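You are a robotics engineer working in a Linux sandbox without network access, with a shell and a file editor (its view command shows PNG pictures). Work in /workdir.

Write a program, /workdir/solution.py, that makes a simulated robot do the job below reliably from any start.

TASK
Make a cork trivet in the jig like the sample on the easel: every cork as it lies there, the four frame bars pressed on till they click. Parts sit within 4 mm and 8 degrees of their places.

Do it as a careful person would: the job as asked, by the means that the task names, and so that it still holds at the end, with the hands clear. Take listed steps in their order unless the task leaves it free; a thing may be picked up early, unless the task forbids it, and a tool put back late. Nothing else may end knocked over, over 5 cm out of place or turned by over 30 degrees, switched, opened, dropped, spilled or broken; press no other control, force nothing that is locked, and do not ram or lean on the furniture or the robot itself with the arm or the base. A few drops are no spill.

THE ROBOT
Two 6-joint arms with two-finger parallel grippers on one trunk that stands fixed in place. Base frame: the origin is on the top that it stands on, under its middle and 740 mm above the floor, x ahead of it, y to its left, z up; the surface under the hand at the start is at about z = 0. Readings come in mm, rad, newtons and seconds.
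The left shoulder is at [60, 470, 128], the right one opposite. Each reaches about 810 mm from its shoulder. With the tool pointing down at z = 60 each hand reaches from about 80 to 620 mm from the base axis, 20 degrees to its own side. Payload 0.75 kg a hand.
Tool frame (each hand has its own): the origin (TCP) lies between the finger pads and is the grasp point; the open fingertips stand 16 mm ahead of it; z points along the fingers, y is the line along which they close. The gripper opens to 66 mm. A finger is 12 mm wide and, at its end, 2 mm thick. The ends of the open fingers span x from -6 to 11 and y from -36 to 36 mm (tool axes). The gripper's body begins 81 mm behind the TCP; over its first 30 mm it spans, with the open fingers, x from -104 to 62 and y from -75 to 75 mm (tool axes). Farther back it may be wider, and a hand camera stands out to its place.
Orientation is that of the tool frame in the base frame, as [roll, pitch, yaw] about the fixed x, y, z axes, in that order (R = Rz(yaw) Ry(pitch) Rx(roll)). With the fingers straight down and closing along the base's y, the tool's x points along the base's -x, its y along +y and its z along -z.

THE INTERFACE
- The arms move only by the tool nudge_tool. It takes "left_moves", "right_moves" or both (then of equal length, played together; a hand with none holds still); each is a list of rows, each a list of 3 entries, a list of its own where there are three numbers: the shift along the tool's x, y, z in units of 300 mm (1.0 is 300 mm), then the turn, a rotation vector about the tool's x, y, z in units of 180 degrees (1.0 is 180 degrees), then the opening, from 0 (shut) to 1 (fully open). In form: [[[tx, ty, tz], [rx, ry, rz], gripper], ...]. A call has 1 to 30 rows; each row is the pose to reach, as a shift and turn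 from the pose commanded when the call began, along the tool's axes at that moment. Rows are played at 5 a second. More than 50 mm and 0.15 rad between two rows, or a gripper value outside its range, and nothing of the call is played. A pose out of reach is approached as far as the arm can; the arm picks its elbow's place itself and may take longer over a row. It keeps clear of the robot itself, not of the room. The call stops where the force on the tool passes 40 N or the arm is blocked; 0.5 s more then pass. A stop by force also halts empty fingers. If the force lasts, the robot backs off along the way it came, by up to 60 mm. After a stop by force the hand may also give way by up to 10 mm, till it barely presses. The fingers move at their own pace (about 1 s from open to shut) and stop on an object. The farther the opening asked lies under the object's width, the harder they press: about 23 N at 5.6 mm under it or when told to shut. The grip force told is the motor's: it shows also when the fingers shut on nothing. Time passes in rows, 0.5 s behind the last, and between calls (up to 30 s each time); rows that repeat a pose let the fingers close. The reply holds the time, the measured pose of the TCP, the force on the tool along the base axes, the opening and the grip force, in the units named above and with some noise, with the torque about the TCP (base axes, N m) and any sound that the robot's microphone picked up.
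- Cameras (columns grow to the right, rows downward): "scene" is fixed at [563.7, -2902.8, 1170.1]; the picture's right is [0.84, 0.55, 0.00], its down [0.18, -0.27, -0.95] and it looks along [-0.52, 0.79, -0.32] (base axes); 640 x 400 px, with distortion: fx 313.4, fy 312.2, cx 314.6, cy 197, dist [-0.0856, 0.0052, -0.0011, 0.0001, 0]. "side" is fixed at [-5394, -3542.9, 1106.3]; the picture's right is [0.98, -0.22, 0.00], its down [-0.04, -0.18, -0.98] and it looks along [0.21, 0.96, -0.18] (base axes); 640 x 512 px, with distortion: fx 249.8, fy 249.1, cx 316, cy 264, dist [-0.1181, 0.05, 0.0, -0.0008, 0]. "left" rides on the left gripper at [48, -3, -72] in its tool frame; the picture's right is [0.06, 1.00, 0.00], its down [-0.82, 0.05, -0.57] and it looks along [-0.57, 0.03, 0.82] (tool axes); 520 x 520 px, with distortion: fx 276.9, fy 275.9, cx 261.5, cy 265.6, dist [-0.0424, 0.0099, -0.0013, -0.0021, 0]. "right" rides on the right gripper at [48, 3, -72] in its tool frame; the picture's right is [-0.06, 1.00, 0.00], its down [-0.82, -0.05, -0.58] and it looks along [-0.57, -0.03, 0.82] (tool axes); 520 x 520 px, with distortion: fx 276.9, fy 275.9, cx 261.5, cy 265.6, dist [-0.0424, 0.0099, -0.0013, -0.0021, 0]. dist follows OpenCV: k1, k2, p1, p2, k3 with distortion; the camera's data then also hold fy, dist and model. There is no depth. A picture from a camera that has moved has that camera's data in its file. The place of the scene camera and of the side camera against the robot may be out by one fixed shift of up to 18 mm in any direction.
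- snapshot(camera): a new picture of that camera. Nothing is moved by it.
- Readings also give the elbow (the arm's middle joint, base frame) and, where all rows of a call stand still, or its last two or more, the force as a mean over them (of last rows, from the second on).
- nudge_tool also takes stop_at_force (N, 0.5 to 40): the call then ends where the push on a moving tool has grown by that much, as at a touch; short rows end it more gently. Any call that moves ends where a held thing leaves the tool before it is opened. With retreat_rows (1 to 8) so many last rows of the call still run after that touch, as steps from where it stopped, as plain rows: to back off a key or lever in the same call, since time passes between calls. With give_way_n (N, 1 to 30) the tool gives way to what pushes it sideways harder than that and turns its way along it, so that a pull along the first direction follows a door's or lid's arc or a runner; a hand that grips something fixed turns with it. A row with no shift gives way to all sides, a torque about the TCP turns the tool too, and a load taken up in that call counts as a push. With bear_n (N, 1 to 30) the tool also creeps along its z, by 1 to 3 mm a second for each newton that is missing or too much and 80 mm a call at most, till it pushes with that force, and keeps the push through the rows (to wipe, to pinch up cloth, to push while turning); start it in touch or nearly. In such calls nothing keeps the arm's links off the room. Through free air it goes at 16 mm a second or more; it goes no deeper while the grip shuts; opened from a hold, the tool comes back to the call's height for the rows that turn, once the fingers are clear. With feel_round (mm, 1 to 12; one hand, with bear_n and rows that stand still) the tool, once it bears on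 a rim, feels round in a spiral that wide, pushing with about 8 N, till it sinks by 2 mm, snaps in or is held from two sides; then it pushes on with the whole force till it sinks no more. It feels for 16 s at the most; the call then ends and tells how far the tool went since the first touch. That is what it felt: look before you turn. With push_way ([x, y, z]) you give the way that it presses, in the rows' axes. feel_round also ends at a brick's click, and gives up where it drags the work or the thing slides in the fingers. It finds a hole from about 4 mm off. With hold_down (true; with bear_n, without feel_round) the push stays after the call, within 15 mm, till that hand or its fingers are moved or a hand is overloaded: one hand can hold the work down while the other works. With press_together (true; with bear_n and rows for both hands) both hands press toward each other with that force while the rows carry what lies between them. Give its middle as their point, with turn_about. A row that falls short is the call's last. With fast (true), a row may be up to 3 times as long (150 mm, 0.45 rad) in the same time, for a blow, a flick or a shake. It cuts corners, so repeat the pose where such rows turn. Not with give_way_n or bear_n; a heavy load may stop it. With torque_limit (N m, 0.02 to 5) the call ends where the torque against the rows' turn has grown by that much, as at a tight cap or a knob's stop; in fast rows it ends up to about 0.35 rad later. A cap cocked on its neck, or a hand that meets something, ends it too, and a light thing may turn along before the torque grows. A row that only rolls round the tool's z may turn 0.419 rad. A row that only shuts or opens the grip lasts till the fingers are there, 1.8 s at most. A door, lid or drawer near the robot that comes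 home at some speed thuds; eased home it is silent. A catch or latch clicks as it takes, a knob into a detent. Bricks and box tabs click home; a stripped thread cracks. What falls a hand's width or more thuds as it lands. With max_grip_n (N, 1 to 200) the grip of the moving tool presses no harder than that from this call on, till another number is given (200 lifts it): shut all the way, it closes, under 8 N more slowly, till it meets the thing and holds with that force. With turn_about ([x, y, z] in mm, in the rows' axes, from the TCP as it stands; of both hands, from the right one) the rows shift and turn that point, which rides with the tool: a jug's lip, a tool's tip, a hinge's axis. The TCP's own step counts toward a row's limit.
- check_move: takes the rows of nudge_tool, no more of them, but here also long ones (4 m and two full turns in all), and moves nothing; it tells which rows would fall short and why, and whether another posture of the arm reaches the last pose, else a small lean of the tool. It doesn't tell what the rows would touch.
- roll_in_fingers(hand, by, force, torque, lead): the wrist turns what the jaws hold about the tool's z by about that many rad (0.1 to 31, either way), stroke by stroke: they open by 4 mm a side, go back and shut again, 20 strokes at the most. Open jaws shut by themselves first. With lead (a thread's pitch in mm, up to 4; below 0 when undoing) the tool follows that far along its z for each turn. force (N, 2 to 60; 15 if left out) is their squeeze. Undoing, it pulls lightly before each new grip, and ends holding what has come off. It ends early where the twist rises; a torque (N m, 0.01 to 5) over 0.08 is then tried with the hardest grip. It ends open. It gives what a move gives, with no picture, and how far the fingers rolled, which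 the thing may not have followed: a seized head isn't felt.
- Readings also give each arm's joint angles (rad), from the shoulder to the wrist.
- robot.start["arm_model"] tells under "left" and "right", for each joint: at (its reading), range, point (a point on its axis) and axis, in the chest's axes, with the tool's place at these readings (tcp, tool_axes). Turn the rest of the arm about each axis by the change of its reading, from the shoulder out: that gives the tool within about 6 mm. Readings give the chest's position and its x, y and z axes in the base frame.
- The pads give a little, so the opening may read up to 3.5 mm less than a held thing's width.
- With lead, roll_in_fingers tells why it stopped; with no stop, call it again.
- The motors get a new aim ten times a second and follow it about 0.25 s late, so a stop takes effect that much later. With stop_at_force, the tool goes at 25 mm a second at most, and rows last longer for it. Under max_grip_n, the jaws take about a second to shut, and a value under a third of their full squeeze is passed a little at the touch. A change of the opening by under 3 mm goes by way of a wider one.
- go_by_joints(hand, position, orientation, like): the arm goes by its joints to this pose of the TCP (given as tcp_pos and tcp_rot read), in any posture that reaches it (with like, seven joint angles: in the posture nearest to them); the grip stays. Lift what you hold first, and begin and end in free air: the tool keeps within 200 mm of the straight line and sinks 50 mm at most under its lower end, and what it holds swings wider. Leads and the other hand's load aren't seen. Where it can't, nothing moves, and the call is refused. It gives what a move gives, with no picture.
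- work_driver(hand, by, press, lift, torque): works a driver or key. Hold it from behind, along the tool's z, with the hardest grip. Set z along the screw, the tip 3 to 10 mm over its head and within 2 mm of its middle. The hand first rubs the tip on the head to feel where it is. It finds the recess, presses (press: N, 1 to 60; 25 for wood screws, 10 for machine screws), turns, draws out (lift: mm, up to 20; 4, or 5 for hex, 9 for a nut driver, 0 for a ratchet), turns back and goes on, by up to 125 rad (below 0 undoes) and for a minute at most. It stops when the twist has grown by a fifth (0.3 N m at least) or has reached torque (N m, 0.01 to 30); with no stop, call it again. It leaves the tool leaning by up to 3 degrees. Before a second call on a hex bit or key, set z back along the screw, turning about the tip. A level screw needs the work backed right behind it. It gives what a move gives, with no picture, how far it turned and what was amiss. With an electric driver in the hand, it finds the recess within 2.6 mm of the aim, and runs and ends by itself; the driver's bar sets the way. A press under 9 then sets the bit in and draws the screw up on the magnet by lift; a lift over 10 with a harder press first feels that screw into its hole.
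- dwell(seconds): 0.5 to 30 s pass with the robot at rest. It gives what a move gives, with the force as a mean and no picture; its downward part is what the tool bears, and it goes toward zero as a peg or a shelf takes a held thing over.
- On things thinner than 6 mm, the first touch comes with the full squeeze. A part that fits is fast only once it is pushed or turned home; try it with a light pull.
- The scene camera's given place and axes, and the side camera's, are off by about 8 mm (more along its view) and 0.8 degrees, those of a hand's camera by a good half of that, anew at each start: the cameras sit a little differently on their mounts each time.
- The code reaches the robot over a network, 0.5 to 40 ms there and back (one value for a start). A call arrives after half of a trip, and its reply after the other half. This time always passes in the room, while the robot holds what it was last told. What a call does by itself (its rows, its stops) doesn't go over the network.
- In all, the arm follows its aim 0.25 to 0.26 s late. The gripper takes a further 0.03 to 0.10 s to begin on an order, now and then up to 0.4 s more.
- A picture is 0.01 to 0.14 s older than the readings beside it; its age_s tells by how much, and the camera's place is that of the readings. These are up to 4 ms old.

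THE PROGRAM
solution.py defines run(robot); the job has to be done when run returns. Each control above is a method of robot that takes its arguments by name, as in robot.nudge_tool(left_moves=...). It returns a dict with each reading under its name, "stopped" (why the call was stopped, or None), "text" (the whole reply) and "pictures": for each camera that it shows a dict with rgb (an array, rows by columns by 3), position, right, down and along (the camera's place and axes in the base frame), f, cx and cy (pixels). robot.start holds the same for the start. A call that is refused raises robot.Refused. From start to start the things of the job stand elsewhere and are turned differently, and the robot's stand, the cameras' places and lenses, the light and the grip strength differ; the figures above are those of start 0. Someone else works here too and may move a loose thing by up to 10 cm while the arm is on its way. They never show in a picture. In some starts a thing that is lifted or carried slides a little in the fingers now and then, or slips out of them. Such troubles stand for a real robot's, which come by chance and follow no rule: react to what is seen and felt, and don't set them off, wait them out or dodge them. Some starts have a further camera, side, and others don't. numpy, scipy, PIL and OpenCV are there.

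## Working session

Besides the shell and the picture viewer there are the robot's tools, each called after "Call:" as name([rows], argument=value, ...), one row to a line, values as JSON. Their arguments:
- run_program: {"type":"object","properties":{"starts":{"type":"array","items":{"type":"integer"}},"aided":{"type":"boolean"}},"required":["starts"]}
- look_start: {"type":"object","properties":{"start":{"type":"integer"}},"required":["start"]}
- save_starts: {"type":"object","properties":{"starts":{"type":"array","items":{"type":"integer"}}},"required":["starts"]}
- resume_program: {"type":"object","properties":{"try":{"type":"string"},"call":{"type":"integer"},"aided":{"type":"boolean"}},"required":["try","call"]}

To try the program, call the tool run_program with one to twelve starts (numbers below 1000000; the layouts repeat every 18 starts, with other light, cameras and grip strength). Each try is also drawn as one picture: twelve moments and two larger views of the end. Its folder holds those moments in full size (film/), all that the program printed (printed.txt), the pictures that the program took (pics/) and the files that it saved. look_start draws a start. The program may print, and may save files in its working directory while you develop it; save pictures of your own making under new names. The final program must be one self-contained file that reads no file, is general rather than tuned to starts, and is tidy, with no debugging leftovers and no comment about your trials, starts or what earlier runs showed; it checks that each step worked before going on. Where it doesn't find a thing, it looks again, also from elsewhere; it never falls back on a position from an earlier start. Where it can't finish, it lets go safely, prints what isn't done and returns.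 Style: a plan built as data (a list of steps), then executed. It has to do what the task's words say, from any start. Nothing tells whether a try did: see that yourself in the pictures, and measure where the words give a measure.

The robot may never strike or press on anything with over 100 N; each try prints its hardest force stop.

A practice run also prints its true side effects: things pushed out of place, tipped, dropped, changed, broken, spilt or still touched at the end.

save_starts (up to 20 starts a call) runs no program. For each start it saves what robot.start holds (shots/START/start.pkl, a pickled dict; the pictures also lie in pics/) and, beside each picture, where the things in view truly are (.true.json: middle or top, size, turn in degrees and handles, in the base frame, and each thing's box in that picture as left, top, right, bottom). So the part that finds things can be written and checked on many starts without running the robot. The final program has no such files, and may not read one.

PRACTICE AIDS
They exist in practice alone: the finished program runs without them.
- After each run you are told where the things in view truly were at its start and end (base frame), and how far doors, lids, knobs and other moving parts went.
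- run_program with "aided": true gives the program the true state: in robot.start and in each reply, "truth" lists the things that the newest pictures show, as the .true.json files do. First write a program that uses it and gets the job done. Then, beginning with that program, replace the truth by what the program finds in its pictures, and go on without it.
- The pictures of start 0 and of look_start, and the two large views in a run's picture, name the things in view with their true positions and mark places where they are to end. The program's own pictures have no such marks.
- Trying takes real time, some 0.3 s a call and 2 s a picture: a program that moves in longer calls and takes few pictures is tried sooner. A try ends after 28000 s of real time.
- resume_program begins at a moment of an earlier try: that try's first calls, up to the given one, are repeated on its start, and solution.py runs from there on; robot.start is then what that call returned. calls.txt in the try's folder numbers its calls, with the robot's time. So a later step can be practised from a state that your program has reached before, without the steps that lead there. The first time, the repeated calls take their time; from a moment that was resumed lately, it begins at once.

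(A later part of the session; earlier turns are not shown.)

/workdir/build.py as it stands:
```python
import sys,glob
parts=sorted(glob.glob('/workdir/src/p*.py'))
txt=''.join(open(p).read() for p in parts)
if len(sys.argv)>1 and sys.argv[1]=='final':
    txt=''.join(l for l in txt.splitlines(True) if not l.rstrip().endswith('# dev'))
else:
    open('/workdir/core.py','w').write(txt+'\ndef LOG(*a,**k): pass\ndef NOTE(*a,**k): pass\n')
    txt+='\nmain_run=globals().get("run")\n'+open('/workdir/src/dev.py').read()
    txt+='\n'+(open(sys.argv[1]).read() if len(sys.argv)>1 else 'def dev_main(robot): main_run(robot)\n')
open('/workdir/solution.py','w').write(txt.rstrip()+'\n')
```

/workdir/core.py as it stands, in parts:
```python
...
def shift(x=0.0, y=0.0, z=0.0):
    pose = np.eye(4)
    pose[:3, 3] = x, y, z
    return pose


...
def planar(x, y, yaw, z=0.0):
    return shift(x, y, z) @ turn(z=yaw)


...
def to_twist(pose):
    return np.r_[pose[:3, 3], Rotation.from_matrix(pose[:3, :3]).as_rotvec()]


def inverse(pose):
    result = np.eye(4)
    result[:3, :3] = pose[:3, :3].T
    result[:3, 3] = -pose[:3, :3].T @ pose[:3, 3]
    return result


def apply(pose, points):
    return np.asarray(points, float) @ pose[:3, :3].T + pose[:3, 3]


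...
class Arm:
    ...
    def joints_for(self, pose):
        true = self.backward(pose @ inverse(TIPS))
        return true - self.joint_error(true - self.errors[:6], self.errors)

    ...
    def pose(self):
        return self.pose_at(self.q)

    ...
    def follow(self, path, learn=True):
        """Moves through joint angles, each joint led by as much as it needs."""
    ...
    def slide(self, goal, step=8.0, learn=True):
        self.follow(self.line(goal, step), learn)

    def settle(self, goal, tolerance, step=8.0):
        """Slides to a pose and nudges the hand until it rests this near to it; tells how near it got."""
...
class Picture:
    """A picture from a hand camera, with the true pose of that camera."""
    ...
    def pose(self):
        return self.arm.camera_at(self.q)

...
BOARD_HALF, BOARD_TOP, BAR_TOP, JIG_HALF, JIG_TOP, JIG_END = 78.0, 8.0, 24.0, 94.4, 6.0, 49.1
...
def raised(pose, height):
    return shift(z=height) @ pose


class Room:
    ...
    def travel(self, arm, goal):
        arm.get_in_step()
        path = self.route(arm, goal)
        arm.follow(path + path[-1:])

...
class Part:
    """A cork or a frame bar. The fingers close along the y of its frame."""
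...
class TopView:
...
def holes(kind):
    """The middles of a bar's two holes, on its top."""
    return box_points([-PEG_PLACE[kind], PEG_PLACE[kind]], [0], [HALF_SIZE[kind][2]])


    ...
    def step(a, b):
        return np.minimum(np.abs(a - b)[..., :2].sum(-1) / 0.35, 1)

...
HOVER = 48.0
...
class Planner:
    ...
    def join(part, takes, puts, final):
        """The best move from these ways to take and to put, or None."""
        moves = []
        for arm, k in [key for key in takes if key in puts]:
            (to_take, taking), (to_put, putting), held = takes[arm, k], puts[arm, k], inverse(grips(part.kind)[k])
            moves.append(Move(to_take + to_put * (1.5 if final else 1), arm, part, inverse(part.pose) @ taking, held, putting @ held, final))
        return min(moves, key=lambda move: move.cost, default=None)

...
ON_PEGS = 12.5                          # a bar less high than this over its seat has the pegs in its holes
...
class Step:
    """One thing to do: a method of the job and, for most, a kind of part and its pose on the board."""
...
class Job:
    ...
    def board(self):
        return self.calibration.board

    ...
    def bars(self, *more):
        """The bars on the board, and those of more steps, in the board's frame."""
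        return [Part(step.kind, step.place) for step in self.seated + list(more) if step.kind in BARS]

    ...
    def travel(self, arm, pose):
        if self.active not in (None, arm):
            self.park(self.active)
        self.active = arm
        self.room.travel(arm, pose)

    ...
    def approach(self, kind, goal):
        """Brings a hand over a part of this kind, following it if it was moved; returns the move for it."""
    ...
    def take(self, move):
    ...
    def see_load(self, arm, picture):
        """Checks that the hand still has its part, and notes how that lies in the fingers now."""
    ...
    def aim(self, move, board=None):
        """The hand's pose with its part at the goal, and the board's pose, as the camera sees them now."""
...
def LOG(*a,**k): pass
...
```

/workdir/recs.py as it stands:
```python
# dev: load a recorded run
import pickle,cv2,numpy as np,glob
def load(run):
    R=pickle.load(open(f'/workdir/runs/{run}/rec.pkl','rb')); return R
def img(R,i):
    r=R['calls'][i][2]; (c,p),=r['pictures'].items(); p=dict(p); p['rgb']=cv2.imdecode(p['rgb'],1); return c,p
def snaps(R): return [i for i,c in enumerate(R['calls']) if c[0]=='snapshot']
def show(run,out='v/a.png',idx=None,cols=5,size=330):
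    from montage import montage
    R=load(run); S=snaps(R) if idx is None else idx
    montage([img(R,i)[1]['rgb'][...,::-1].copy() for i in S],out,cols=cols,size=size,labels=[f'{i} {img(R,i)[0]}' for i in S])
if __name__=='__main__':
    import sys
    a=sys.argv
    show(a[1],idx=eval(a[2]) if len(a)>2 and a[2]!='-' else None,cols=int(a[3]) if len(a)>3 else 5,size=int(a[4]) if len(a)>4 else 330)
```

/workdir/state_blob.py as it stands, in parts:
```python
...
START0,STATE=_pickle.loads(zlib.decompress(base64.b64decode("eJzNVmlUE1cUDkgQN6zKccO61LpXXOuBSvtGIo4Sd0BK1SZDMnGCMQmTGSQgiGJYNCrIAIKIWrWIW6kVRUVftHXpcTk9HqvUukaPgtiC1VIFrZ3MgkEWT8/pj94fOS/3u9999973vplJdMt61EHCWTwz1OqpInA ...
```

```bash
cd /workdir; for s in 5 6 17; do echo == $s; grep "STEP setting\|  down .*\] \[\|bar at\|TROUBLE\| move " runs/024_start$s/log.txt | awk '/STEP setting/{f=1} f' | cut -c1-130 | sed 's/  */ /g' | head -45; done
```

```text
== 5
[338 461s] STEP setting the left bar on its pegs short
[338 461s] move right 0.07 False [ 490. -151.18 8. ] 0.83
[357 490s] move left 0.05 True [180. 8. 8.] 1.00
[375 516s] down [-0.25 -0.41 11.58] [2.5, -3.8, 6.6]
[377 516s] bar at [ 0.02 -0.12 9.14 -0. 0. 0.01] 9.14
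[382 521s] STEP setting the right bar on its pegs short
[382 521s] move right 0.13 True [ 424. -325.18 8. ] 0.84
[409 554s] down [ 1.39 1.73 13.29] [-13.2, -20.7, 2.0]
[411 555s] bar at [ 0.35 0.95 13.24 -0. -0. 0. ] 13.31
[424 568s] down [-0.93 0.98 12.59] [4.5, 5.9, 10.8]
[426 568s] bar at [-1.19 0.83 13.05 -0. -0.01 0. ] 13.27
[438 580s] down [ 0.26 1.2 13.31] [1.4, 1.6, 10.5]
[440 581s] bar at [-0.07 0.82 13.08 -0. -0. 0. ] 13.13
[453 593s] down [ 0.34 -0.66 11.29] [3.7, 5.8, 7.6]
[455 594s] bar at [ 0.36 -1.04 9.27 -0. 0. 0. ] 9.30
[460 599s] STEP setting the far bar on its pegs long
[460 599s] move left 0.06 True [397. 337.82 8. ] 0.80
[484 630s] down [ 0.52 0.22 12.07] [3.9, -4.3, 6.7]
[486 631s] bar at [ 0.34 0.31 10.4 -0.01 -0.07 0.02] 14.48
[499 643s] down [ 0.67 0.4 11.43] [3.6, -6.8, 8.0]
[501 644s] bar at [ 0.81 0.42 11.58 0. -0.04 0.01] 14.17
[512 655s] down [-0.02 1.44 13.63] [5.8, -6.5, 12.5]
[526 669s] down [ 0.29 -0.69 12.28] [1.7, -2.8, 5.9]
[528 670s] bar at [ 0.36 -1.14 10.25 0. -0. -0. ] 10.36
[533 675s] STEP setting the near bar on its pegs long
[533 675s] move left 0.15 True [559. 301.82 8. ] 0.87
[555 704s] down [-0.36 -0.29 14.55] [3.5, -5.0, 15.2]
[567 716s] down [-0.34 -0.01 12.83] [0.8, -5.3, 9.8]
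[569 717s] bar at [-0.56 -0.04 12.25 -0.01 -0.03 -0. ] 14.26
[579 726s] down [-0.49 1.37 12.46] [3.5, -3.7, 6.3]
[581 727s] bar at [-0.21 1.31 10.26 -0. -0. -0. ] 10.28
== 6
[336 466s] STEP setting the left bar on its pegs short
[336 466s] move right 0.03 False [361. -92.13 8. ] 0.87
[353 490s] move left 0.05 True [180. 56. 8.] 1.00
[375 520s] down [-0.66 0.57 9.88] [0.4, 0.2, 4.5]
[377 520s] bar at [ 0.75 -0.9 8.96 -0. -0.02 0. ] 9.82
[382 525s] STEP setting the right bar on its pegs short
[382 525s] move right 0.15 True [ 526. -185.13 8. ] 0.83
[407 556s] down [-0.3 0.16 12. ] [3.1, 5.2, 7.2]
[409 557s] bar at [-0.46 0.06 12.19 -0. -0.02 0. ] 12.77
[419 567s] down [-0.48 -0.05 11.96] [2.7, 4.3, 6.8]
[421 568s] bar at [ 0.07 -0.32 11.42 -0. -0.01 -0. ] 11.90
[426 573s] STEP setting the far bar on its pegs long
[426 573s] move left 0.22 True [541. 246.87 8. ] 0.83
[450 606s] down [-0.35 -0.18 10.01] [0.7, -1.3, 5.4]
[452 606s] bar at [ 0.04 0.03 7.72 -0. 0. 0. ] 7.73
[457 611s] STEP setting the near bar on its pegs long
[457 611s] move left 0.17 True [523. 408.87 8. ] 0.87
[475 638s] down [-0.41 -0.53 13.54] [3.3, -8.1, 13.2]
[488 651s] down [ 0.28 -0.07 14.19] [4.2, -6.9, 12.2]
[499 661s] down [ 0.4 1.06 12.8 ] [1.5, -2.9, 8.3]
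[501 662s] bar at [-0.06 0.78 13.12 -0. -0.02 0.01] 14.31
[510 671s] down [-1.48 -0.74 13.55] [2.2, -9.2, 14.4]
[519 680s] down [-1.17 -0.31 14.28] [1.2, -4.4, 14.2]
[530 692s] down [-0.49 -0.41 13.93] [3.4, -8.2, 14.2]
[531 693s] TROUBLE the bar does not go onto its pegs
[548 722s] STEP setting the near bar on its pegs long
[548 722s] move right 0.02 True [180. 32. 8.] 1.00
[568 749s] down [-0.15 0.66 13.04] [4.1, 9.7, 12.2]
[570 750s] bar at [ 0.47 0.56 13.49 0. 0.01 -0. ] 13.81
[580 759s] down [-0.17 0.43 12.41] [2.6, 3.7, 7.1]
[582 760s] bar at [ 1.35 -0.37 10.9 -0. -0. -0. ] 10.99
== 17
[320 442s] STEP setting the left bar on its pegs short
[320 442s] move right 1.49 True [ 532. -148.72 8. ] 0.84
[322 446s] move right 2.43 True [ 533.17 -148.35 4.91] 1.00
[345 479s] down [-0.18 1.83 13.82] [-0.6, -8.0, 5.5]
[354 489s] down [-1.01 -0.83 9.67] [-2.1, -6.7, 2.4]
[356 490s] bar at [-1.37 0.3 8.82 -0. 0.01 0. ] 9.14
[361 494s] STEP setting the right bar on its pegs short
[361 494s] move right 0.10 True [ 304. -427.72 8. ] 0.78
[386 528s] down [-0.95 -1.19 14.48] [1.9, 2.8, 6.6]
[401 542s] down [-1.46 0.26 11.67] [3.6, 4.2, 12.3]
[403 544s] bar at [-1.47 -0.26 12.88 -0. -0.02 0. ] 13.48
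[413 554s] down [-0.93 1.82 12.68] [1.0, 2.0, 11.2]
[415 554s] bar at [-1.05 1.23 13.39 -0. -0.01 0. ] 13.81
[425 564s] down [ 0.33 -0.28 9.68] [0.8, 3.7, 5.6]
[427 565s] bar at [ 0.23 -0.28 8.26 0. -0. 0. ] 8.33
[432 570s] STEP setting the far bar on its pegs long
[432 570s] move left 0.06 True [550. 244.28 8. ] 0.67
[456 604s] down [ 0.29 -0.53 12.03] [3.6, -4.8, 6.2]
[458 604s] bar at [ 1.3 0.11 10.26 -0. -0.01 0. ] 10.82
[463 610s] STEP setting the near bar on its pegs long
[463 610s] move left 0.16 True [352. 325.28 8. ] 0.86
[487 641s] down [ 0.09 0.51 13. ] [0.7, -5.6, 8.0]
[489 642s] bar at [-0.32 0.46 13.23 -0. -0.02 -0. ] 14.43
[503 656s] down [-0.7 0.25 13.8 ] [1.4, -2.4, 7.3]
[515 667s] down [ 0.87 0.7 13.57] [1.3, -4.5, 10.2]
[524 676s] down [-0.89 -0.95 14.35] [-1.4, 1.1, 8.1]
[534 686s] down [ 1.18 1.15 13.79] [-3.3, 10.0, 7.4]
[543 695s] down [-0.36 -0.03 12.55] [1.7, -6.9, 8.7]
[545 696s] bar at [-0.78 -0.01 12.24 0. -0.03 0. ] 14.15
[546 698s] TROUBLE the bar does not go onto its pegs
[563 727s] STEP setting the near bar on its pegs long
[563 727s] move right 0.89 True [132. 56. 8.] 1.00
[571 744s] TROUBLE the right arm fell short: stopped in row 6 (right hand): the held thing left the tool; the commanded pose is no
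[582 766s] STEP setting the near bar on its pegs long
[582 766s] move right 1.33 True [131.6 51.34 8. ] 0.95
[602 791s] down [ 1.29 -0.31 11.31] [-0.1, 1.0, 7.7]
[604 792s] bar at [ 0.96 0.01 11.54 0. -0.04 -0.01] 14.11
[612 800s] down [ 1.51 -0.86 14.22] [2.1, 5.7, 13.9]
[625 812s] down [ 0.19 1.23 11.74] [0.8, 5.1, 6.0]
[627 813s] bar at [ 1.11 0.39 9.25 -0. -0. 0. ] 9.30
```

```bash
cd /workdir; cat > y2.py <<'E'
import glob,re,numpy as np,collections
tot=collections.defaultdict(list)
for d in sorted(glob.glob('runs/0[12][0-9]_start*/log.txt')):
    if int(d[5:8])<17: continue
    L=open(d).read().splitlines(); cur=None; out=[]
    for l in L:
        if 'STEP' in l:
            cur=[l.split('STEP')[1].split()[2],0] if 'STEP setting' in l else None
            if cur: out.append(cur)
        if cur and '  down' in l: cur[1]+=1
    tot[d[5:8]].append(d.split('start')[1].split('/')[0]+':'+''.join(f'{a[0]}{n}' for a,n in out if n))
for k,v in tot.items(): print(k,' '.join(v))
E
python y2.py; diff <(sed -n '/def seat_bar/,/def check/p' src_020/p9*.py) <(sed -n '/def seat_bar/,/def check/p' src/p9*.py); grep -n BAR_GRIP src_020/p8*.py | head -1; cat src/p7_*.py
```

```text
017 8:
018 8:
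019 8:l1r1f2n2
020 0:l1f3n1 1:l2r1f2n1 10:l1r1f1n2 12:l1r1f2n2 4:l1r1f1n2 9:l2r1f1n1
021 11:l1r1f2n1 14:l2r1f1n2 3:l1r1f1n1
022 0:l1f1n1 13:l1r1f1 2:r1f1l1 5:l1r2f1n1 6:l1r1f1n3 7:r6f2l6
023 13:l1f3 15:l1f4 16:l1f1 2:l2l6f1 6:l1f2 7:l1f1
024 0:l1f1 14:l1r1f1n3 17:l2r4f1n6n3 2:l1r1f1n1 5:l1r4f4n3 6:l1r2f1n6n2
19c19
<                 arm.slide(beside(bias, 8), 3, learn=False)
---
>                 arm.slide(beside(bias, 9), 3, learn=False)
21,23c21,23
<                 offset = inverse(board @ place) @ arm.pose @ arm.load.pose
<                 LOG("  bar at", to_twist(offset), height_of_holes(arm.load.kind, offset))  # dev
<                 if height_of_holes(arm.load.kind, offset) < ON_PEGS:
---
>                 height = apply(inverse(board) @ arm.pose @ arm.load.pose, holes(arm.load.kind))[:, 2].max() - BAR_TOP
>                 LOG("  bar at", to_twist(inverse(board @ place) @ arm.pose @ arm.load.pose), height)  # dev
>                 if height < ON_PEGS:
8:BAR_GRIP = shift(-30, 0, 2.5)
# ---------------------------------------------------------------------------- measuring parts

def arc(centre, first, second, radius, span, outward, kind, count):
    """Edge rows along a circle's arc about its first axis; a number for outward means along the radius."""
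    angles = np.linspace(-span, span, count)[:, None]
    radial = np.cos(angles) * first + np.sin(angles) * second
    tangent = np.cos(angles) * second - np.sin(angles) * first
    outward = outward * radial if np.isscalar(outward) else np.tile(outward, (count, 1))
    return np.c_[centre + radius * radial, tangent, outward, np.full(count, kind)]


def cork_outline(eye):
    """A lying cork's sides (kinds 0 and 1), the rims of its ends (2 and 3) and its two dark rings (4 and 5)."""
    flat = eye * [1, 0, 1]
    towards, cosine = unit(flat), min(CORK_RADIUS / norm(flat), 0.9)
    sideways = np.cross([0, 1, 0], towards)
    edges = []
    for k, s in enumerate((-1, 1)):
        normal, along = cosine * towards + s * np.sqrt(1 - cosine ** 2) * sideways, np.array([0, s, 0])
        edges += [edge(CORK_RADIUS * normal - 20 * along, CORK_RADIUS * normal + 20 * along, normal, k, 1.5),
                  arc(CORK_HALF * along, towards, sideways, CORK_RADIUS - 0.5, 1.0, along, 2 + k, 10),
                  arc((CORK_RING - 1) * along, towards, sideways, CORK_RADIUS, 0.9, along, 4 + k, 12),
                  arc((CORK_RING + 1) * along, towards, sideways, CORK_RADIUS, 0.9, -along, 4 + k, 12)]
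    return np.vstack(edges)


def gold_outline(eye):
    """The near (kind 0) and the far rim (1) of the gold cap."""
    towards = unit(eye * [1, 1, 0])
    sideways = np.cross([0, 0, 1], towards)
    return np.vstack([arc([0, 0, 11.5], s * towards, sideways, CAP_RADIUS, 1.45, 1, k, 24) for k, s in enumerate((1, -1))])


def holes(kind):
    """The middles of a bar's two holes, on its top."""
    return box_points([-PEG_PLACE[kind], PEG_PLACE[kind]], [0], [HALF_SIZE[kind][2]])


def bar_outline(kind, eye):
    """A bar's silhouette along its sides (kinds 0 and 1) and across its ends (2 and 3), and its holes (4 and 5).

    An end that faces the eye is left out, as its upper and lower edge are easily mixed up.
    """
    x, y, z = HALF_SIZE[kind]
    edges = []
    for k, s in enumerate((-1, 1)):
        side = -z if s * eye[1] > y else z
        edges += [edge((2 - x, s * y, side), (x - 2, s * y, side), (0, s, 0), k, 2.5),
                  arc(holes(kind)[k], np.eye(3)[0], np.eye(3)[1], HOLE_RADIUS, 3.0, -1, 4 + k, 24)]
        if s * eye[0] < x:
            edges.append(edge((s * x, 1.5 - y, z), (s * x, y - 1.5, z), (s, 0, 0), 2 + k, 1.2))
    return np.vstack(edges)


def contrast(inside, outside, step):
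    """The strength of a step: its change of hue, and a little of its change of brightness."""
    change = step / (inside + outside + 20)
    brightness = change.mean(-1)
    return norm(change - brightness[..., None]) + 0.3 * np.abs(brightness)


def judge_pale(inside, outside, step, kinds):
    red, green, blue = np.moveaxis(inside, -1, 0)
    strength = np.where(kinds < 4, contrast(inside, outside, step), -0.3 * step[..., 0] / (red + outside[..., 0]))
    return strength, (green > 0.6 * red) & (green < 1.12 * red) & (blue < 0.97 * green) & (strength > 0.012)


def judge_red(inside, outside, step, kinds):
    change = step / (inside + outside + 20)
    strength = change[..., 1] - (change[..., 0] + change[..., 2]) / 2
    return strength, (inside[..., 2] > 0.9 * inside[..., 1]) & (inside[..., 1] < 0.75 * inside[..., 0]) & (strength > 0.02)


def judge_gold(inside, outside, step, kinds):
    change = step / (inside + outside + 20)
    strength = change[..., 2] - change[..., :2].mean(-1)
    return strength, (inside[..., 2] < 0.55 * inside[..., 1]) & (strength > 0.02)


def judge_bar(inside, outside, step, kinds):
    red, green, blue = np.moveaxis(inside, -1, 0)
    strength = contrast(inside, outside, step)
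    return strength, (green > 0.42 * red) & (green < 0.85 * red) & (blue < 1.02 * green) & (strength > 0.03)


OUTLINES = dict(pale=cork_outline, red=cork_outline, gold=gold_outline,
                long=partial(bar_outline, "long"), short=partial(bar_outline, "short"))
JUDGES = dict(pale=judge_pale, red=judge_red, gold=judge_gold, long=judge_bar, short=judge_bar)


def sureness(kind, fit):
    """By how much the edges found exceed the least share that tells this kind of part."""
    if kind in BARS:
        return min(fit.share(0, 1) - 0.4, fit.share(4, 5) - 0.62)
    return min(fit.share(k) for k in ((4, 5) if kind in CORKS else (0, 1))) - 0.4


def measure(picture, kind, guesses, doubt, without=()):
    """A part's pose in the camera's frame, near one of the guessed ones; None if it is not there."""
    def outline(eye):
        edges = OUTLINES[kind](eye)
        return edges[~np.isin(edges[:, 9], without)]

    fits = []
    for guess in guesses:
        fits.append(fit_edges(picture, guess, outline, JUDGES[kind], doubt, (7, 4, 2)))
        if fits[-1].share(*range(6)) > 0.75 and sureness(kind, fits[-1]) > 0.2:
            break
    best = max(fits, key=lambda fit: fit.matched.sum() * (1 + 9 * (sureness(kind, fit) > 0)))
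    LOG("  measure", kind, len(fits), np.array([best.share(k) if k in best.kinds else np.nan for k in range(6)]), to_twist(inverse(guesses[0]) @ best.pose))  # dev
    return best.pose if sureness(kind, best) > 0 else None


def measure_lying(picture, part, ways=((0, 0), (4, 0), (-4, 0), (0, 4), (0, -4))):
    """The exact pose of a part that was seen lying about here, or None. A stray cork may lie aslant."""
    if part.kind in CORKS:
        doubt, ways = [3, 3, 3, 0.1 if part.astray else 1e-3, 1e-3, 0.1], ways + ((0, 0, -6),) * (not part.astray)
    else:
        doubt = [3, 3, 1.5, 1e-3, 1e-3, 0.1 if part.kind in BARS else 1e-3]
    guesses = [inverse(picture.pose) @ part.pose @ shift(*way) for way in ways]
    pose = measure(picture, part.kind, guesses, doubt)
    return None if pose is None else picture.pose @ pose


def measure_held(picture, load):
    """The pose of the held part in the fingertips' frame, or None if it is not seen there."""
    tips = inverse(picture.arm.mount()) @ TIPS
    slid = [shift(x, 0, z) @ load.pose for x, z in ((0, 0), (4, 0), (-4, 0), (0, 4), (9, 0), (-9, 0))]
    if load.kind in BARS:
        slid += [turn(y=pitch) @ pose for pose in slid[:3] for pitch in (0.12, -0.12, 0.25, -0.25)]
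    doubt = [3, 0.7, 2, 0.02, 0.08, 0.02] if load.kind in BARS else [3, 0.7, 1.5, 1e-3, 1e-3, 1e-3]
    pose = measure(picture, load.kind, [tips @ pose for pose in slid], doubt, (2, 3) * (load.kind in CORKS))
    if pose is not None and load.kind in BARS:      # if the holes show where they did, the bar has not slid
        before, now = (picture.pixels(apply(seen, holes(load.kind))) for seen in (tips @ load.pose, pose))
        if norm(now - before).max() < 1.0:
            return load.pose
    return None if pose is None else inverse(tips) @ pose


def measure_board(picture, guess, bars, doubt=1.0):
    """The pose of the board with these bars on it, as a close picture shows it: it has play in the jig."""
    clear, load = 1 - picture.fingers, picture.arm.load
    if load is not None:
        cover(clear, picture, apply(picture.arm.pose, load.corners(1.5)))
    fit = fit_edges(picture, inverse(picture.pose) @ guess, partial(board_outline, bars=bars, jig=False), judge_board,
                    doubt * np.array([2, 2, 1.2, 0.006, 0.006, 0.008]), (3 + 6 * doubt, 4, 2), clear)
    LOG("  board", fit.count(0), fit.count(1), to_twist(inverse(guess) @ picture.pose @ fit.pose), np.diag(fit.information)[:2] ** 0.5)  # dev
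    return picture.pose @ fit.pose if fit.matched.sum() >= 15 else guess


def measure_seated(picture, kind, place):
    """The pose of a cork that should be at this place on the board, or None if it is not about there."""
    if kind in CORKS:
        doubt, ways, without = [0.5, 3, 0.7, 1e-3, 1e-3, 0.03], [(0, y) for y in (0, 4, -4)], range(4)
    else:
        doubt, ways, without = [1.5, 1.5, 1.5, 1e-3, 1e-3, 1e-3], [(0, 0)], ()
    pose = measure(picture, kind, [inverse(picture.pose) @ place @ shift(*way) for way in ways], doubt, without)
    return None if pose is None else picture.pose @ pose


def pegs_showing(picture, kind, place):
    """For each hole of a bar at about this place, whether the pale top of a peg shows in the brown."""
    spots = holes(kind)[:, None, None] + box_points(range(-6, 7), range(-2, 3), [0])[:, None]
    peg, bar = (sample(picture.rgb + 1, picture.project(apply(place, spots + points)), np.nan)
                for points in (ring(0, 1.5), ring(5, 7)))
    dim, bright = np.percentile(bar[..., 1], [10, 90], axis=-1)
    brown = np.median(bar[..., 1] / bar[..., 0], axis=-1) < 0.8
    return np.any(brown & (dim > 0.5 * bright) & (np.median(peg[..., 1], axis=-1) > 1.35 * bright), axis=1)
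```

```bash
cd /workdir; cat > y3.py <<'E'
# true bar offsets at the moments of 'bar at'
import sys,glob,re,numpy as np
from recs import *
np.set_printoptions(precision=2,suppress=True,linewidth=200)
for run in sys.argv[1:]:
    R=load(run); L=open(f'runs/{run}/log.txt').read().splitlines()
    for l in L:
        if 'STEP setting' in l: step=l.split()[5]
        if 'bar at' in l:
            i=int(l[1:].split()[0]); T=R['calls'][i][2]['truth']
            b=[t for t in T if t['name']=='trivet board']; bars=[t for t in T if 'frame bar' in t['name'] and 19<t['centre'][2]<40]
            print(run[-2:],step,l.split('bar at')[1],[(t['centre'],t['yaw'],t.get('tilt')) for t in b+bars[-1:]])
E
python y3.py 024_start5 024_start17 | cut -c1-200 | sed 's/  */ /g' | head -12; sed -n 1,200p src/p3*.py
```

```text
t5 left [ 0.02 -0.12 9.14 -0. 0. 0.01] 9.14 [([320.0, 120.0, 26.0], -90.0, 1)]
t5 right [ 0.35 0.95 13.24 -0. -0. 0. ] 13.31 []
t5 right [-1.19 0.83 13.05 -0. -0.01 0. ] 13.27 []
t5 right [-0.07 0.82 13.08 -0. -0. 0. ] 13.13 []
t5 right [ 0.36 -1.04 9.27 -0. 0. 0. ] 9.30 []
t5 far [ 0.34 0.31 10.4 -0.01 -0.07 0.02] 14.48 [([390.0, 51.0, 28.0], 91.0, 3)]
t5 far [ 0.81 0.42 11.58 0. -0.04 0.01] 14.17 [([391.0, 51.0, 28.0], 91.0, 3)]
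t5 far [ 0.36 -1.14 10.25 0. -0. -0. ] 10.36 [([390.0, 51.0, 27.0], 90.0, 0)]
t5 near [-0.56 -0.04 12.25 -0.01 -0.03 -0. ] 14.26 [([252.0, 51.0, 30.0], -90.0, 2)]
t5 near [-0.21 1.31 10.26 -0. -0. -0. ] 10.28 [([251.0, 51.0, 28.0], -90.0, 1)]
17 left [-1.37 0.3 8.82 -0. 0.01 0. ] 9.14 []
17 right [-1.47 -0.26 12.88 -0. -0.02 0. ] 13.48 [([272.0, -70.0, 31.0], 90.0, 1)]
# ---------------------------------------------------------------------------- pictures

TABLE_COLOUR = np.array([0.635, 1.0, 0.935])


def finger_corners(opening):
    """For each finger, two corners of its tip and the edges that run up from them (tool frame)."""
    return [(*apply(TIPS, [[5, s * (0.505 * opening + 1.9), 0], [-5, s * 0.505 * opening, 0]]),
             np.array([0.2, s * 0.43, -1]), np.array([-0.36, s * 0.1, -1])) for s in (-1, 1)]


class Picture:
    """A picture from a hand camera, with the true pose of that camera."""

    def __init__(self, arm):
        data = arm.robot.snapshot(camera=arm.side)["pictures"][arm.side]
        self.arm, self.opening = arm, arm.opening
        self.rgb = cv2.GaussianBlur(data["rgb"].astype(np.float32), (0, 0), 0.5)
        self.balance()
        self.focal = np.array([data["f"], data.get("fy", data["f"])])
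        self.middle = np.array([data["cx"], data["cy"]])
        self.distortion = np.array(data.get("dist", np.zeros(5)), float)
        read = shift(*data["position"])
        axes = np.array([data["right"], data["down"], data["along"]]).T
        read[:3, :3] = Rotation.from_matrix(axes).as_matrix()
        self.q = arm.backward(read @ inverse(CAMERA_MOUNT[arm.side]))

    def balance(self):
        """Evens out the camera's colour cast and notes its exposure, both by the table's colour."""
        pixels = self.rgb[::6, ::6].reshape(-1, 3)
        red, green, blue = pixels.T
        table = pixels[(green > 1.25 * red) & (blue > 0.8 * green) & (green > 70)]
        if len(table) > 800:
            self.arm.table_colours.append(np.median(table, axis=0))
        seen = np.array(self.arm.table_colours or [150 * TABLE_COLOUR])
        self.rgb *= TABLE_COLOUR / np.median(seen / seen[:, 1:2], axis=0)
        self.brightness = seen[-1, 1]

    @cached_property
    def colours(self):
        """Where each colour shows, and where the picture shows anything but the black robot."""
        red, green, blue = np.moveaxis(self.rgb + 1, -1, 0)
        g, b = green / red, blue / green
        paleness = g + 0.1 * np.log(green / self.brightness)
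        robot = (self.rgb.max(-1) < 95) & (np.ptp(self.rgb, axis=-1) < 6 + 0.15 * green)
        masks = dict(
            table=(g > 1.2) & (b > 0.78), wall=(g > 1.1) & (b < 0.78), warm=g < 1.1,
            red=(g < 0.62) & (b > 0.92), brown=(g > 0.45) & (paleness < 0.65) & (b > 0.48) & (b < 0.9),
            pale=(paleness > 0.65) & (g < 1.12) & (b > 0.47) & (b < 0.74 + 0.004 * np.maximum(green - 215, 0)),
            gold=(g > 0.55) & (g < 1.08) & (b < 0.47),
            white=(g > 0.85) & (g < 1.1) & (b > 0.8) & (green > 110))
        colours = {name: mask & ~robot for name, mask in masks.items()}
        colours["cork"] = colours["pale"] | colours["red"]
        colours["dark"] = red < 0.78 * cv2.morphologyEx(red, cv2.MORPH_CLOSE, np.ones((17, 17)))
        robot = cv2.erode(robot.astype(np.uint8), np.ones((5, 5))) | self.fingers
        colours["seen"] = 1 - cv2.dilate(robot, np.ones((9, 9)))
        return colours

    @cached_property
    def fingers(self):
        """A mask of the two wedges that the fingers take up."""
        mask = np.zeros(self.rgb.shape[:2], np.uint8)
        for near, far, outer, inner in finger_corners(self.opening):
            a, b, c, d = self.pixels(apply(inverse(self.arm.mount()), [near + 30 * outer, near, far, far + 30 * inner]))
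            corners = [b + 900 * unit(a - b), b, c, c + 900 * unit(d - c)]
            cv2.fillConvexPoly(mask, np.array(corners, np.int32), 1)
        return mask

    @property
    def pose(self):
        return self.arm.camera_at(self.q)

    def pixels(self, points):
        """Where points of the camera's frame show; far outside if they are not before it."""
        depth = np.maximum(points[..., 2], 1e-3)
        x, y = points[..., 0] / depth, points[..., 1] / depth
        k1, k2, p1, p2, k3 = self.distortion
        r2 = np.minimum(x * x + y * y, 3.0)
        scale = 1 + r2 * (k1 + r2 * (k2 + r2 * k3))
        bent = np.stack([x * scale + 2 * p1 * x * y + p2 * (r2 + 2 * x * x),
                         y * scale + 2 * p2 * x * y + p1 * (r2 + 2 * y * y)], -1)
        return np.where(r2[..., None] < 3.0, bent * self.focal + self.middle, -1000.0)

    def project(self, points):
        return self.pixels(apply(inverse(self.pose), points))


def sample(image, pixels, outside=0.0):
    """The image's values at an array of pixels of any shape."""
    flat = np.reshape(pixels, (-1, 2)).astype(np.float32)
    padded = np.resize(flat, (len(flat) // 1024 + 1, 1024, 2))
    values = cv2.remap(np.asarray(image, np.float32), padded, None, cv2.INTER_LINEAR, borderValue=(outside,) * 4)
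    return values.reshape((-1,) + image.shape[2:])[:len(flat)].reshape(pixels.shape[:-1] + image.shape[2:])


def edge(start, end, outward, kind=0, spacing=3.0):
    """Rows of point, tangent, outward direction and kind along a straight edge."""
    start, end = np.array(start, float), np.array(end, float)
    count = max(2, int(norm(end - start) / spacing))
    points = start + (np.arange(count)[:, None] + 0.5) / count * (end - start)
    return np.c_[points, np.tile(np.r_[unit(end - start), outward, kind], (count, 1))]


def moved_edges(pose, edges):
    rotation = pose[:3, :3].T
    return np.c_[apply(pose, edges[:, :3]), edges[:, 3:6] @ rotation, edges[:, 6:9] @ rotation, edges[:, 9]]


@dataclass
class Fit:
    """The pose of a thing in a camera's frame, and how well the picture bears it out."""
    pose: np.ndarray
    information: np.ndarray
    kinds: np.ndarray
    matched: np.ndarray
    visible: np.ndarray

    def count(self, *kinds):
        return int(self.matched[np.isin(self.kinds, kinds)].sum())

    def share(self, *kinds):
        """How much of these edges was found, of what is in view (a third of them at the least)."""
        chosen = np.isin(self.kinds, kinds)
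        return self.count(*kinds) / max(self.visible[chosen].sum(), chosen.sum() / 3)


def find_edges(picture, edges, judge, radius, clear):
    """Searches across each model edge (camera frame) for the step in colour that judge likes.

    judge(inside, outside, step, kinds) gives the strength of the step and where it may count;
    clear is a mask of where the thing is not hidden.
    """
    points = edges[:, :3]
    centre = picture.pixels(points)
    along = unit(picture.pixels(points + 0.1 * edges[:, 3:6]) - centre)
    across = np.c_[-along[:, 1], along[:, 0]]
    across *= np.sign(np.sum((picture.pixels(points + 0.1 * edges[:, 6:9]) - centre) * across, 1))[:, None]
    offsets = np.arange(-radius - 3.5, radius + 3.6, 0.5)
    profile = sample(picture.rgb, centre[:, None] + across[:, None] * offsets[:, None], np.nan)
    inside, outside = profile[:, 1:-11] + 1, profile[:, 11:-1] + 1
    strength, allowed = judge(inside, outside, profile[:, 8:-4] - profile[:, 4:-8], edges[:, 9:])
    strength = np.nan_to_num(strength)
    before, here, after = strength[:, :-2], strength[:, 1:-1], strength[:, 2:]
    offsets = offsets[7:-7]
    score = here * allowed[:, 1:-1] * (here >= before) * (here >= after) * (1 - 0.5 * (offsets / radius) ** 2)
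    best = np.arange(len(edges)), score.argmax(1)
    fraction = (before - after)[best] / np.minimum((before - 2 * here + after)[best], -1e-6)
    found = centre + across * (offsets[best[1]] + 0.25 * np.clip(fraction, -1, 1))[:, None]
    visible = sample(clear, centre) > 0.5
    return found, across, (score[best] > 0) & visible, visible


def fit_edges(picture, guess, outline, judge, doubt, radii, clear=None):
    """Moves a thing from its guessed pose (camera frame) until its outline lies on the picture's.

    outline(eye) gives the edges as seen from a point of the thing's frame; doubt is how far off
    the guess may be, along and about the thing's axes.
    """
    move, clear = np.zeros(6), 1 - picture.fingers if clear is None else clear
    for radius in radii:
        pose = guess @ from_twist(move)
        edges = outline(inverse(pose)[:3, 3])
        found, across, usable, visible = find_edges(picture, moved_edges(pose, edges), judge, radius, clear)

        def misses(v):
            shown = picture.pixels(apply(guess @ from_twist(v), edges[:, :3]))
            return np.sum((shown - found) * across, 1) * usable

        steps = np.diag([1e-2] * 3 + [1e-4] * 3)
        slopes = np.array([(misses(move + s) - misses(move)) / s.sum() for s in steps]).T
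        for scale in max(radius / 6, 0.4) * np.array([2, 1.4, 1, 1, 1]):
            miss = misses(move)
            weight = 1 / (scale ** 2 + miss ** 2) / 4
            information = slopes.T @ (slopes * weight[:, None])
            prior = 1 / np.square(doubt)
            move = move - np.linalg.solve(information + np.diag(prior), slopes.T @ (weight * miss) + prior * move)
    matched = usable & (np.abs(misses(move)) < 1.0)
    return Fit(guess @ from_twist(move), information, edges[:, 9], matched, visible)
```

```bash
cd /workdir; cat mkstate.py; head -c 300 state_blob.py; echo; grep -l state_blob *.py; cat d4.py | head -40; grep -n "STEP setting" runs/024_start6/log.txt runs/024_start17/log.txt runs/024_start5/log.txt| cut -c1-100; sed -n 455,460p runs/024_start6/calls.txt | cut -c1-150
```

```text
# dev: writes a python literal of the program state noted in a run (for resume tests)
import sys,pickle,base64,zlib
from recs import *
def blob(run,call=None):
    R=load(run); st=[n for n in R['notes'] if n['tag']=='state' and (call is None or n['call']==call)][-1]
    start={k:v for k,v in R['start'].items() if k in('arm_model','chest position')}
    return st['call'],base64.b64encode(zlib.compress(pickle.dumps((start,st)))).decode()
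if __name__=='__main__':
    c,b=blob(sys.argv[1],int(sys.argv[2]) if len(sys.argv)>2 else None)
    open('state_blob.py','w').write(f'import base64,zlib\nSTART0,STATE=_pickle.loads(zlib.decompress(base64.b64decode("{b}")))\n'); print('call',c)
import base64,zlib
START0,STATE=_pickle.loads(zlib.decompress(base64.b64decode("eJzNVmlUE1cUDkgQN6zKccO61LpXXOuBSvtGIo4Sd0BK1SZDMnGCMQmTGSQgiGJYNCrIAIKIWrWIW6kVRUVftHXpcTk9HqvUukaPgtiC1VIFrZ3MgkEWT8/pj94fOS/3u9999973vplJdMt61EHCWTwz1OqpInAT1d9oMGkprUHPLGSGook8LHmzQBRPxzkMt7bDyCWKJQY1rmMcdDcdrqG4lStG
mkstate.py
def dev_main(robot):
    job=Job(robot)
    for arm in job.arms:
        arm.slide(raised(arm.pose,70),30); arm.get_in_step(); job.park(arm)
    arm=job.arms[0]; arm.slide(hand_pose((330,250,100)),30)
    def probe(tag,poses):
        via=[hand_pose((330,250,100),yaw_of(poses[0]@DOWN)*f) for f in (0.5,1)]
        steps=[to_twist(inverse(arm.command)@p@inverse(TIPS)) for p in via+poses]
        try: r=robot.check_move(left_moves=[[(s[:3]/300).tolist(),(s[3:]/np.pi).tolist(),1.0] for s in steps])
        except robot.Refused as e: return
        NOTE('probe',name=tag,poses=poses,text=r['text'],keys=list(r))
    for z in (17,65):
      for th in (-80,-20):
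        u=np.array([np.cos(np.radians(th)),np.sin(np.radians(th))])
        for psi in range(-165,180,30):
            probe(('base',z,th,psi),[hand_pose((*(arm.shoulder[:2]+r*u),z),wrap(np.radians(th+psi))) for r in np.linspace(250,115,28)])
    for y in (-80,-30,20,80,140):
        for yaw in range(-165,180,30):
            probe(('trunk',17,y,yaw),[hand_pose((x,y,17),np.radians(yaw)) for x in np.linspace(215,80,28)])
runs/024_start6/log.txt:329:[336 466s] STEP setting the left bar on its pegs short
runs/024_start6/log.txt:362:[382 525s] STEP setting the right bar on its pegs short
runs/024_start6/log.txt:399:[426 573s] STEP setting the far bar on its pegs long
runs/024_start6/log.txt:423:[457 611s] STEP setting the near bar on its pegs long
runs/024_start6/log.txt:545:[548 722s] STEP setting the near bar on its pegs long
runs/024_start17/log.txt:323:[320 442s] STEP setting the left bar on its pegs short
runs/024_start17/log.txt:358:[361 494s] STEP setting the right bar on its pegs short
runs/024_start17/log.txt:419:[432 570s] STEP setting the far bar on its pegs long
runs/024_start17/log.txt:443:[463 610s] STEP setting the near bar on its pegs long
runs/024_start17/log.txt:567:[563 727s] STEP setting the near bar on its pegs long
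runs/024_start17/log.txt:625:[582 766s] STEP setting the near bar on its pegs long
runs/024_start5/log.txt:338:[338 461s] STEP setting the left bar on its pegs short
runs/024_start5/log.txt:368:[382 521s] STEP setting the right bar on its pegs short
runs/024_start5/log.txt:437:[460 599s] STEP setting the far bar on its pegs long
runs/024_start5/log.txt:500:[533 675s] STEP setting the near bar on its pegs long
455 609.2 s nudge_tool
456 610.4 s nudge_tool
457 611.3 s nudge_tool
458 611.3 s snapshot
459 618.1 s nudge_tool
460 618.1 s snapshot
```

```bash
cd /workdir; cat > restore.py <<'E'
def restore(robot):
    robot.start={**START0,**robot.start}
    job=Job(robot); S=STATE
    for k,a in enumerate(job.arms):
        a.errors=S['errors'][k]; a.band=S['band'][k]; a.command=S['commands'][k]; a.table_colours=S['colours'][k]; a.grip=S['grips'][k]; a.in_step=True
    job.arms[0].clicks=S['clicks']
    job.calibration.board=S['board']; job.room.easel=S['easel']; job.room.walls=S['walls']; job.table=S['table']
    job.active=next((a for a in job.arms if a.side==S['active']),None)
    job.loose[:]=[Part(*p) for p in S['loose']]; job.mishaps=S['mishaps']
    job.plan=[Step(**s) for s in S['plan']]
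    for s in job.plan:
        if s.action=='press': s.after=next(o for o in job.plan if o.action=='put' and o.place is not None and np.allclose(o.place,s.place))
    return job
E
cat > d7_body.py <<'E'
def dev_main(robot):
    job=restore(robot); step=next(s for s in job.plan if s.due); place=step.place
    move=job.approach(step.kind,job.board@place); job.take(move); arm=move.arm
    hand,out=move.goal@inverse(arm.load.pose),(job.board@place)[:3,1]
    def beside(o,h): return shift(*o*out)@raised(hand,h)
    job.travel(arm,raised(hand,HOVER))
    rng=np.random.default_rng(1)
    for trial in range(30):
        variant=trial%3
        arm.slide(beside(-18,42),10); hand,board=job.aim(move)
        arm.slide(beside(6,40),10); arm.settle(beside(6,21),1.5,8); hand,board=job.aim(move,board)
        arm.settle(beside(0.2,20),0.5,2)
        seat=board@place; before=to_twist(inverse(seat)@arm.pose@arm.load.pose)*[1,1,1,100,100,100]; res=[]
        for R in (1.2,2.0):
            if variant==0:
                arm.slide(beside(0.2,11),3,learn=False); arm.slide(beside(0.2,9),3,learn=False)
            else:
                n=(0,26,52)[variant]; t=np.linspace(0,1,n); r=R*np.sin(np.pi*t**0.8); w=2*np.pi*(0,3,6)[variant]
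                poses=[seat@planar(a*np.cos(w*u),a*np.sin(w*u),a*np.sin(0.62*w*u)/100,16-7*u)@inverse(arm.load.pose) for a,u in zip(r,t)]
                arm.follow([arm.joints_for(p) for p in poses+poses[-1:]],learn=False)
            f=arm.reading[arm.side+'_ft_force'][2]
            job.see_load(arm,Picture(arm))
            h=apply(inverse(board)@arm.pose@arm.load.pose,holes(arm.load.kind))[:,2]-BAR_TOP
            T=[(t['centre'][2]-16,t['tilt']) for t in robot.truth if 'frame bar' in t['name'] and t['centre'][2]>19 and t['centre'][2]<60]
            res.append((h.round(1).tolist(),f,T))
            if h.max()<ON_PEGS or variant==0: break
        LOG('TRIAL',variant,before[[0,1,4,5]],res)
        arm.slide(raised(arm.pose,40-(arm.pose-hand)[2,3]),6,learn=False)
E
python mkstate.py 024_start6 457; cat state_blob.py restore.py d7_body.py > d7.py; python build.py d7.py; grep -n "board" src/p4*.py | head -20
```

```text
call 457
1:# ---------------------------------------------------------------------------- board and fingers
7:def board_outline(eye, bars=(), jig=True):
8:    """The board's rim (kind 0), or that of the frame bars on it (1), and the jig's corners (2)."""
23:def judge_board(inside, outside, step, kinds):
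62:def search_board(picture, centre, reach):
63:    """The board's rough pose: a wooden square with the bare table all round it."""
89:    """Estimates the board's pose and both arms' errors from all sightings so far."""
92:        self.arms, self.board = arms, None
93:        self.board_sightings, self.finger_sightings = [], []
96:        return sum(seen[0] is arm for seen in self.board_sightings)
106:    def see_board(self, picture):
107:        """Adds a sighting of the empty board and the jig; tells whether they were seen."""
109:            guess, doubt, radii, needed = self.board, [2, 2, 2, 0.01, 0.01, 0.01], (6, 3, 2), 60
111:            centre, reach = ((300, 0), 250) if self.board is None else (self.board[:2, 3], 90)
112:            score, guess = search_board(picture, centre, reach)
115:            if self.board is not None:
116:                guess = guess @ turn(z=np.pi / 2 * np.round(wrap(yaw_of(self.board) - yaw_of(guess)) / (np.pi / 2)))
118:        fit = fit_edges(picture, inverse(picture.pose) @ guess, board_outline, judge_board, doubt, radii)
119:        LOG("see board", fit.matched.sum(), to_twist(inverse(guess) @ picture.pose @ fit.pose))  # dev
122:        if self.board is None:
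```

Call:
resume_program(try="024_start6", call=457, aided=true)

```text
start 6: the program ran to its end; ended at 1141 s after 403 calls; force stops 0; side effects: wv bar front is still touched; picture: runs/025_start6/film.png
truly, at the start (base frame, mm): pale cork middle [290.0, 230.0, 18.0], turned -24.0 degrees; red cork middle [398.0, -236.0, 18.0], turned 3.0 degrees; pale cork middle [317.0, 289.0, 18.0], turned -24.0 degrees; pale cork middle [343.0, 347.0, 18.0], turned -24.0 degrees; red cork middle [394.0, -172.0, 18.0], turned 3.0 degrees; pale cork middle [369.0, 405.0, 18.0], turned -24.0 degrees; pale cork middle [239.0, 253.0, 18.0], turned -24.0 degrees; red cork middle [342.0, -239.0, 18.0], turned 3.0 degrees; pale cork middle [266.0, 312.0, 18.0], turned -24.0 degrees; pale cork middle [292.0, 370.0, 18.0], turned -24.0 degrees; red cork middle [338.0, -176.0, 18.0], turned 3.0 degrees; pale cork middle [318.0, 428.0, 18.0], turned -24.0 degrees; gold capped cork middle [450.0, -386.0, 14.0], turned -95.0 degrees; long frame bar middle [529.0, 404.0, 8.0], turned -109.0 degrees; long frame bar middle [547.0, 242.0, 8.0], turned -2.0 degrees; short frame bar middle [362.0, -95.0, 8.0], turned 110.0 degrees
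truly, at the end (base frame, mm): pale cork middle [368.0, 87.0, 20.0], turned -1.0 degrees; red cork middle [357.0, 27.0, 20.0], turned 89.0 degrees; pale cork middle [274.0, 14.0, 20.0], turned 180.0 degrees; pale cork middle [319.0, 87.0, 20.0], turned 0.0 degrees; red cork middle [284.0, 73.0, 20.0], turned 90.0 degrees; pale cork middle [323.0, 13.0, 20.0], turned 180.0 degrees; pale cork middle [284.0, 97.0, 20.0], turned -90.0 degrees; red cork middle [297.0, 13.0, 20.0], turned 0.0 degrees; pale cork middle [357.0, 3.0, 20.0], turned -90.0 degrees; pale cork middle [285.0, 48.0, 20.0], turned 90.0 degrees; red cork middle [343.0, 87.0, 20.0], turned 180.0 degrees; pale cork middle [358.0, 52.0, 20.0], turned -90.0 degrees; gold capped cork middle [320.0, 50.0, 22.0], turned 130.0 degrees; long frame bar middle [252.0, 49.0, 58.0], turned -90.0 degrees; long frame bar middle [390.0, 49.0, 17.0], turned -90.0 degrees; short frame bar middle [321.0, 119.0, 17.0], turned -91.0 degrees
```

```bash
cd /workdir; ls runs | tail -3; grep "TRIAL\|TROUBLE\|STOPPED" runs/025_start6/log.txt | sed 's/  */ /g' | cut -c1-170 | sort -k4,4 -s; tail -1 runs/025_start6/log.txt
```

```text
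024_start5
024_start6
025_start6
[19 638s] TRIAL 0 [ 0.13 0.19 -0.27 -0.11] [([13.0, 14.3], 15.8, [(16.0, 1)])]
[62 692s] TRIAL 0 [-0.39 0.02 -0.13 0.12] [([10.3, 10.3], 2.4, [(14.0, 2)])]
[100 741s] TRIAL 0 [0.17 0.45 0.01 0.02] [([13.8, 12.3], 7.7, [(15.0, 1)])]
[137 789s] TRIAL 0 [-0.06 0.75 0.12 0.24] [([9.4, 9.3], 1.9, [(11.0, 1)])]
[178 842s] TRIAL 0 [-0.2 0.43 0.23 0.28] [([10.0, 11.5], 1.1, [(12.0, 1)])]
[213 887s] TRIAL 0 [-0.38 -0.09 -0.27 0.07] [([12.9, 13.9], 14.5, [(16.0, 2)])]
[259 944s] TRIAL 0 [ 0.66 -0.08 -0.3 -0.09] [([13.8, 14.6], 16.4, [(16.0, 2)])]
[294 990s] TRIAL 0 [-0.44 -0.11 -0.22 -0.06] [([13.7, 14.6], 14.4, [(16.0, 2)])]
[332 1044s] TRIAL 0 [-0.21 0.22 0.1 -0.63] [([10.6, 14.4], 10.2, [(14.0, 2)])]
[372 1099s] TRIAL 0 [-0.17 0.09 -0.08 -0.12] [([13.2, 14.4], 10.4, [(16.0, 1)])]
[34 657s] TRIAL 1 [ 0.29 0.04 0.07 -0.1 ] [([7.4, 7.3], 5.5, [(9.0, 1)])]
[76 710s] TRIAL 1 [ 0.27 0.68 0.24 -0.06] [([7.0, 7.4], 2.1, [(9.0, 1)])]
[111 756s] TRIAL 1 [-0.3 0.22 -0.2 0.26] [([8.4, 8.6], 4.6, [(10.0, 1)])]
[149 805s] TRIAL 1 [-0.44 0.41 -0.08 -0.05] [([7.8, 7.9], 4.3, [(10.0, 1)])]
[188 855s] TRIAL 1 [ 0.21 0.3 -0.26 -0.01] [([9.3, 9.0], 6.0, [(11.0, 1)])]
[228 906s] TRIAL 1 [-0.31 0.24 -0.01 0.01] [([7.7, 7.6], 5.0, [(10.0, 2)])]
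[272 960s] TRIAL 1 [ 0.59 0.55 -0.02 0.17] [([9.4, 9.3], 2.0, [(11.0, 1)])]
[311 1015s] TRIAL 1 [ 1.2 0.44 -0.28 0.08] [([10.6, 28.5], 7.6, [(13.0, 3)]), ([4.7, 8.2], -2.9, [(8.0, 2)])]
[348 1068s] TRIAL 1 [-0.32 0.06 0.21 -0.08] [([12.4, 14.3], 11.9, [(15.0, 1)]), ([9.9, 10.4], -5.7, [(12.0, 0)])]
[384 1114s] TRIAL 1 [0.17 0.23 0.07 0.36] [([9.6, 9.3], 4.4, [(11.0, 1)])]
[48 679s] TRIAL 2 [ 0.33 0. 0.17 -0.07] [([6.8, 8.1], 3.2, [(9.0, 0)])]
[89 731s] TRIAL 2 [ 0.58 0.09 -0.5 0.14] [([6.7, 7.3], 5.1, [(8.0, 1)])]
[127 780s] TRIAL 2 [ 0.83 0.55 -0.05 0.18] [([7.4, 8.6], 3.0, [(9.0, 1)])]
[163 828s] TRIAL 2 [-0.27 0.38 0.06 -0.09] [([7.1, 7.1], 5.1, [(9.0, 1)])]
[202 878s] TRIAL 2 [ 0.07 0.47 -0.02 0.24] [([6.3, 7.3], 4.3, [(9.0, 1)])]
[244 930s] TRIAL 2 [-0.24 0.67 -0.16 0.13] [([5.3, 5.5], 4.9, [(7.0, 2)])]
[283 980s] TRIAL 2 [ 0.32 -0.02 -0.14 -0.4 ] [([8.9, 8.5], 0.5, [(10.0, 2)])]
[321 1034s] TRIAL 2 [-0.43 0.3 -0.41 -0.4 ] [([8.3, 8.1], 4.9, [(9.0, 1)])]
[360 1088s] TRIAL 2 [ 0.24 -0.12 -0.25 0.63] [([8.8, 8.2], 5.5, [(10.0, 1)])]
[401 1139s] TRIAL 2 [-0.79 -1.32 -0.08 -0.14] [([9.4, 9.3], 3.6, [(12.0, 1)])]
[402 1141s] real 906.44 cpu 11.21
```

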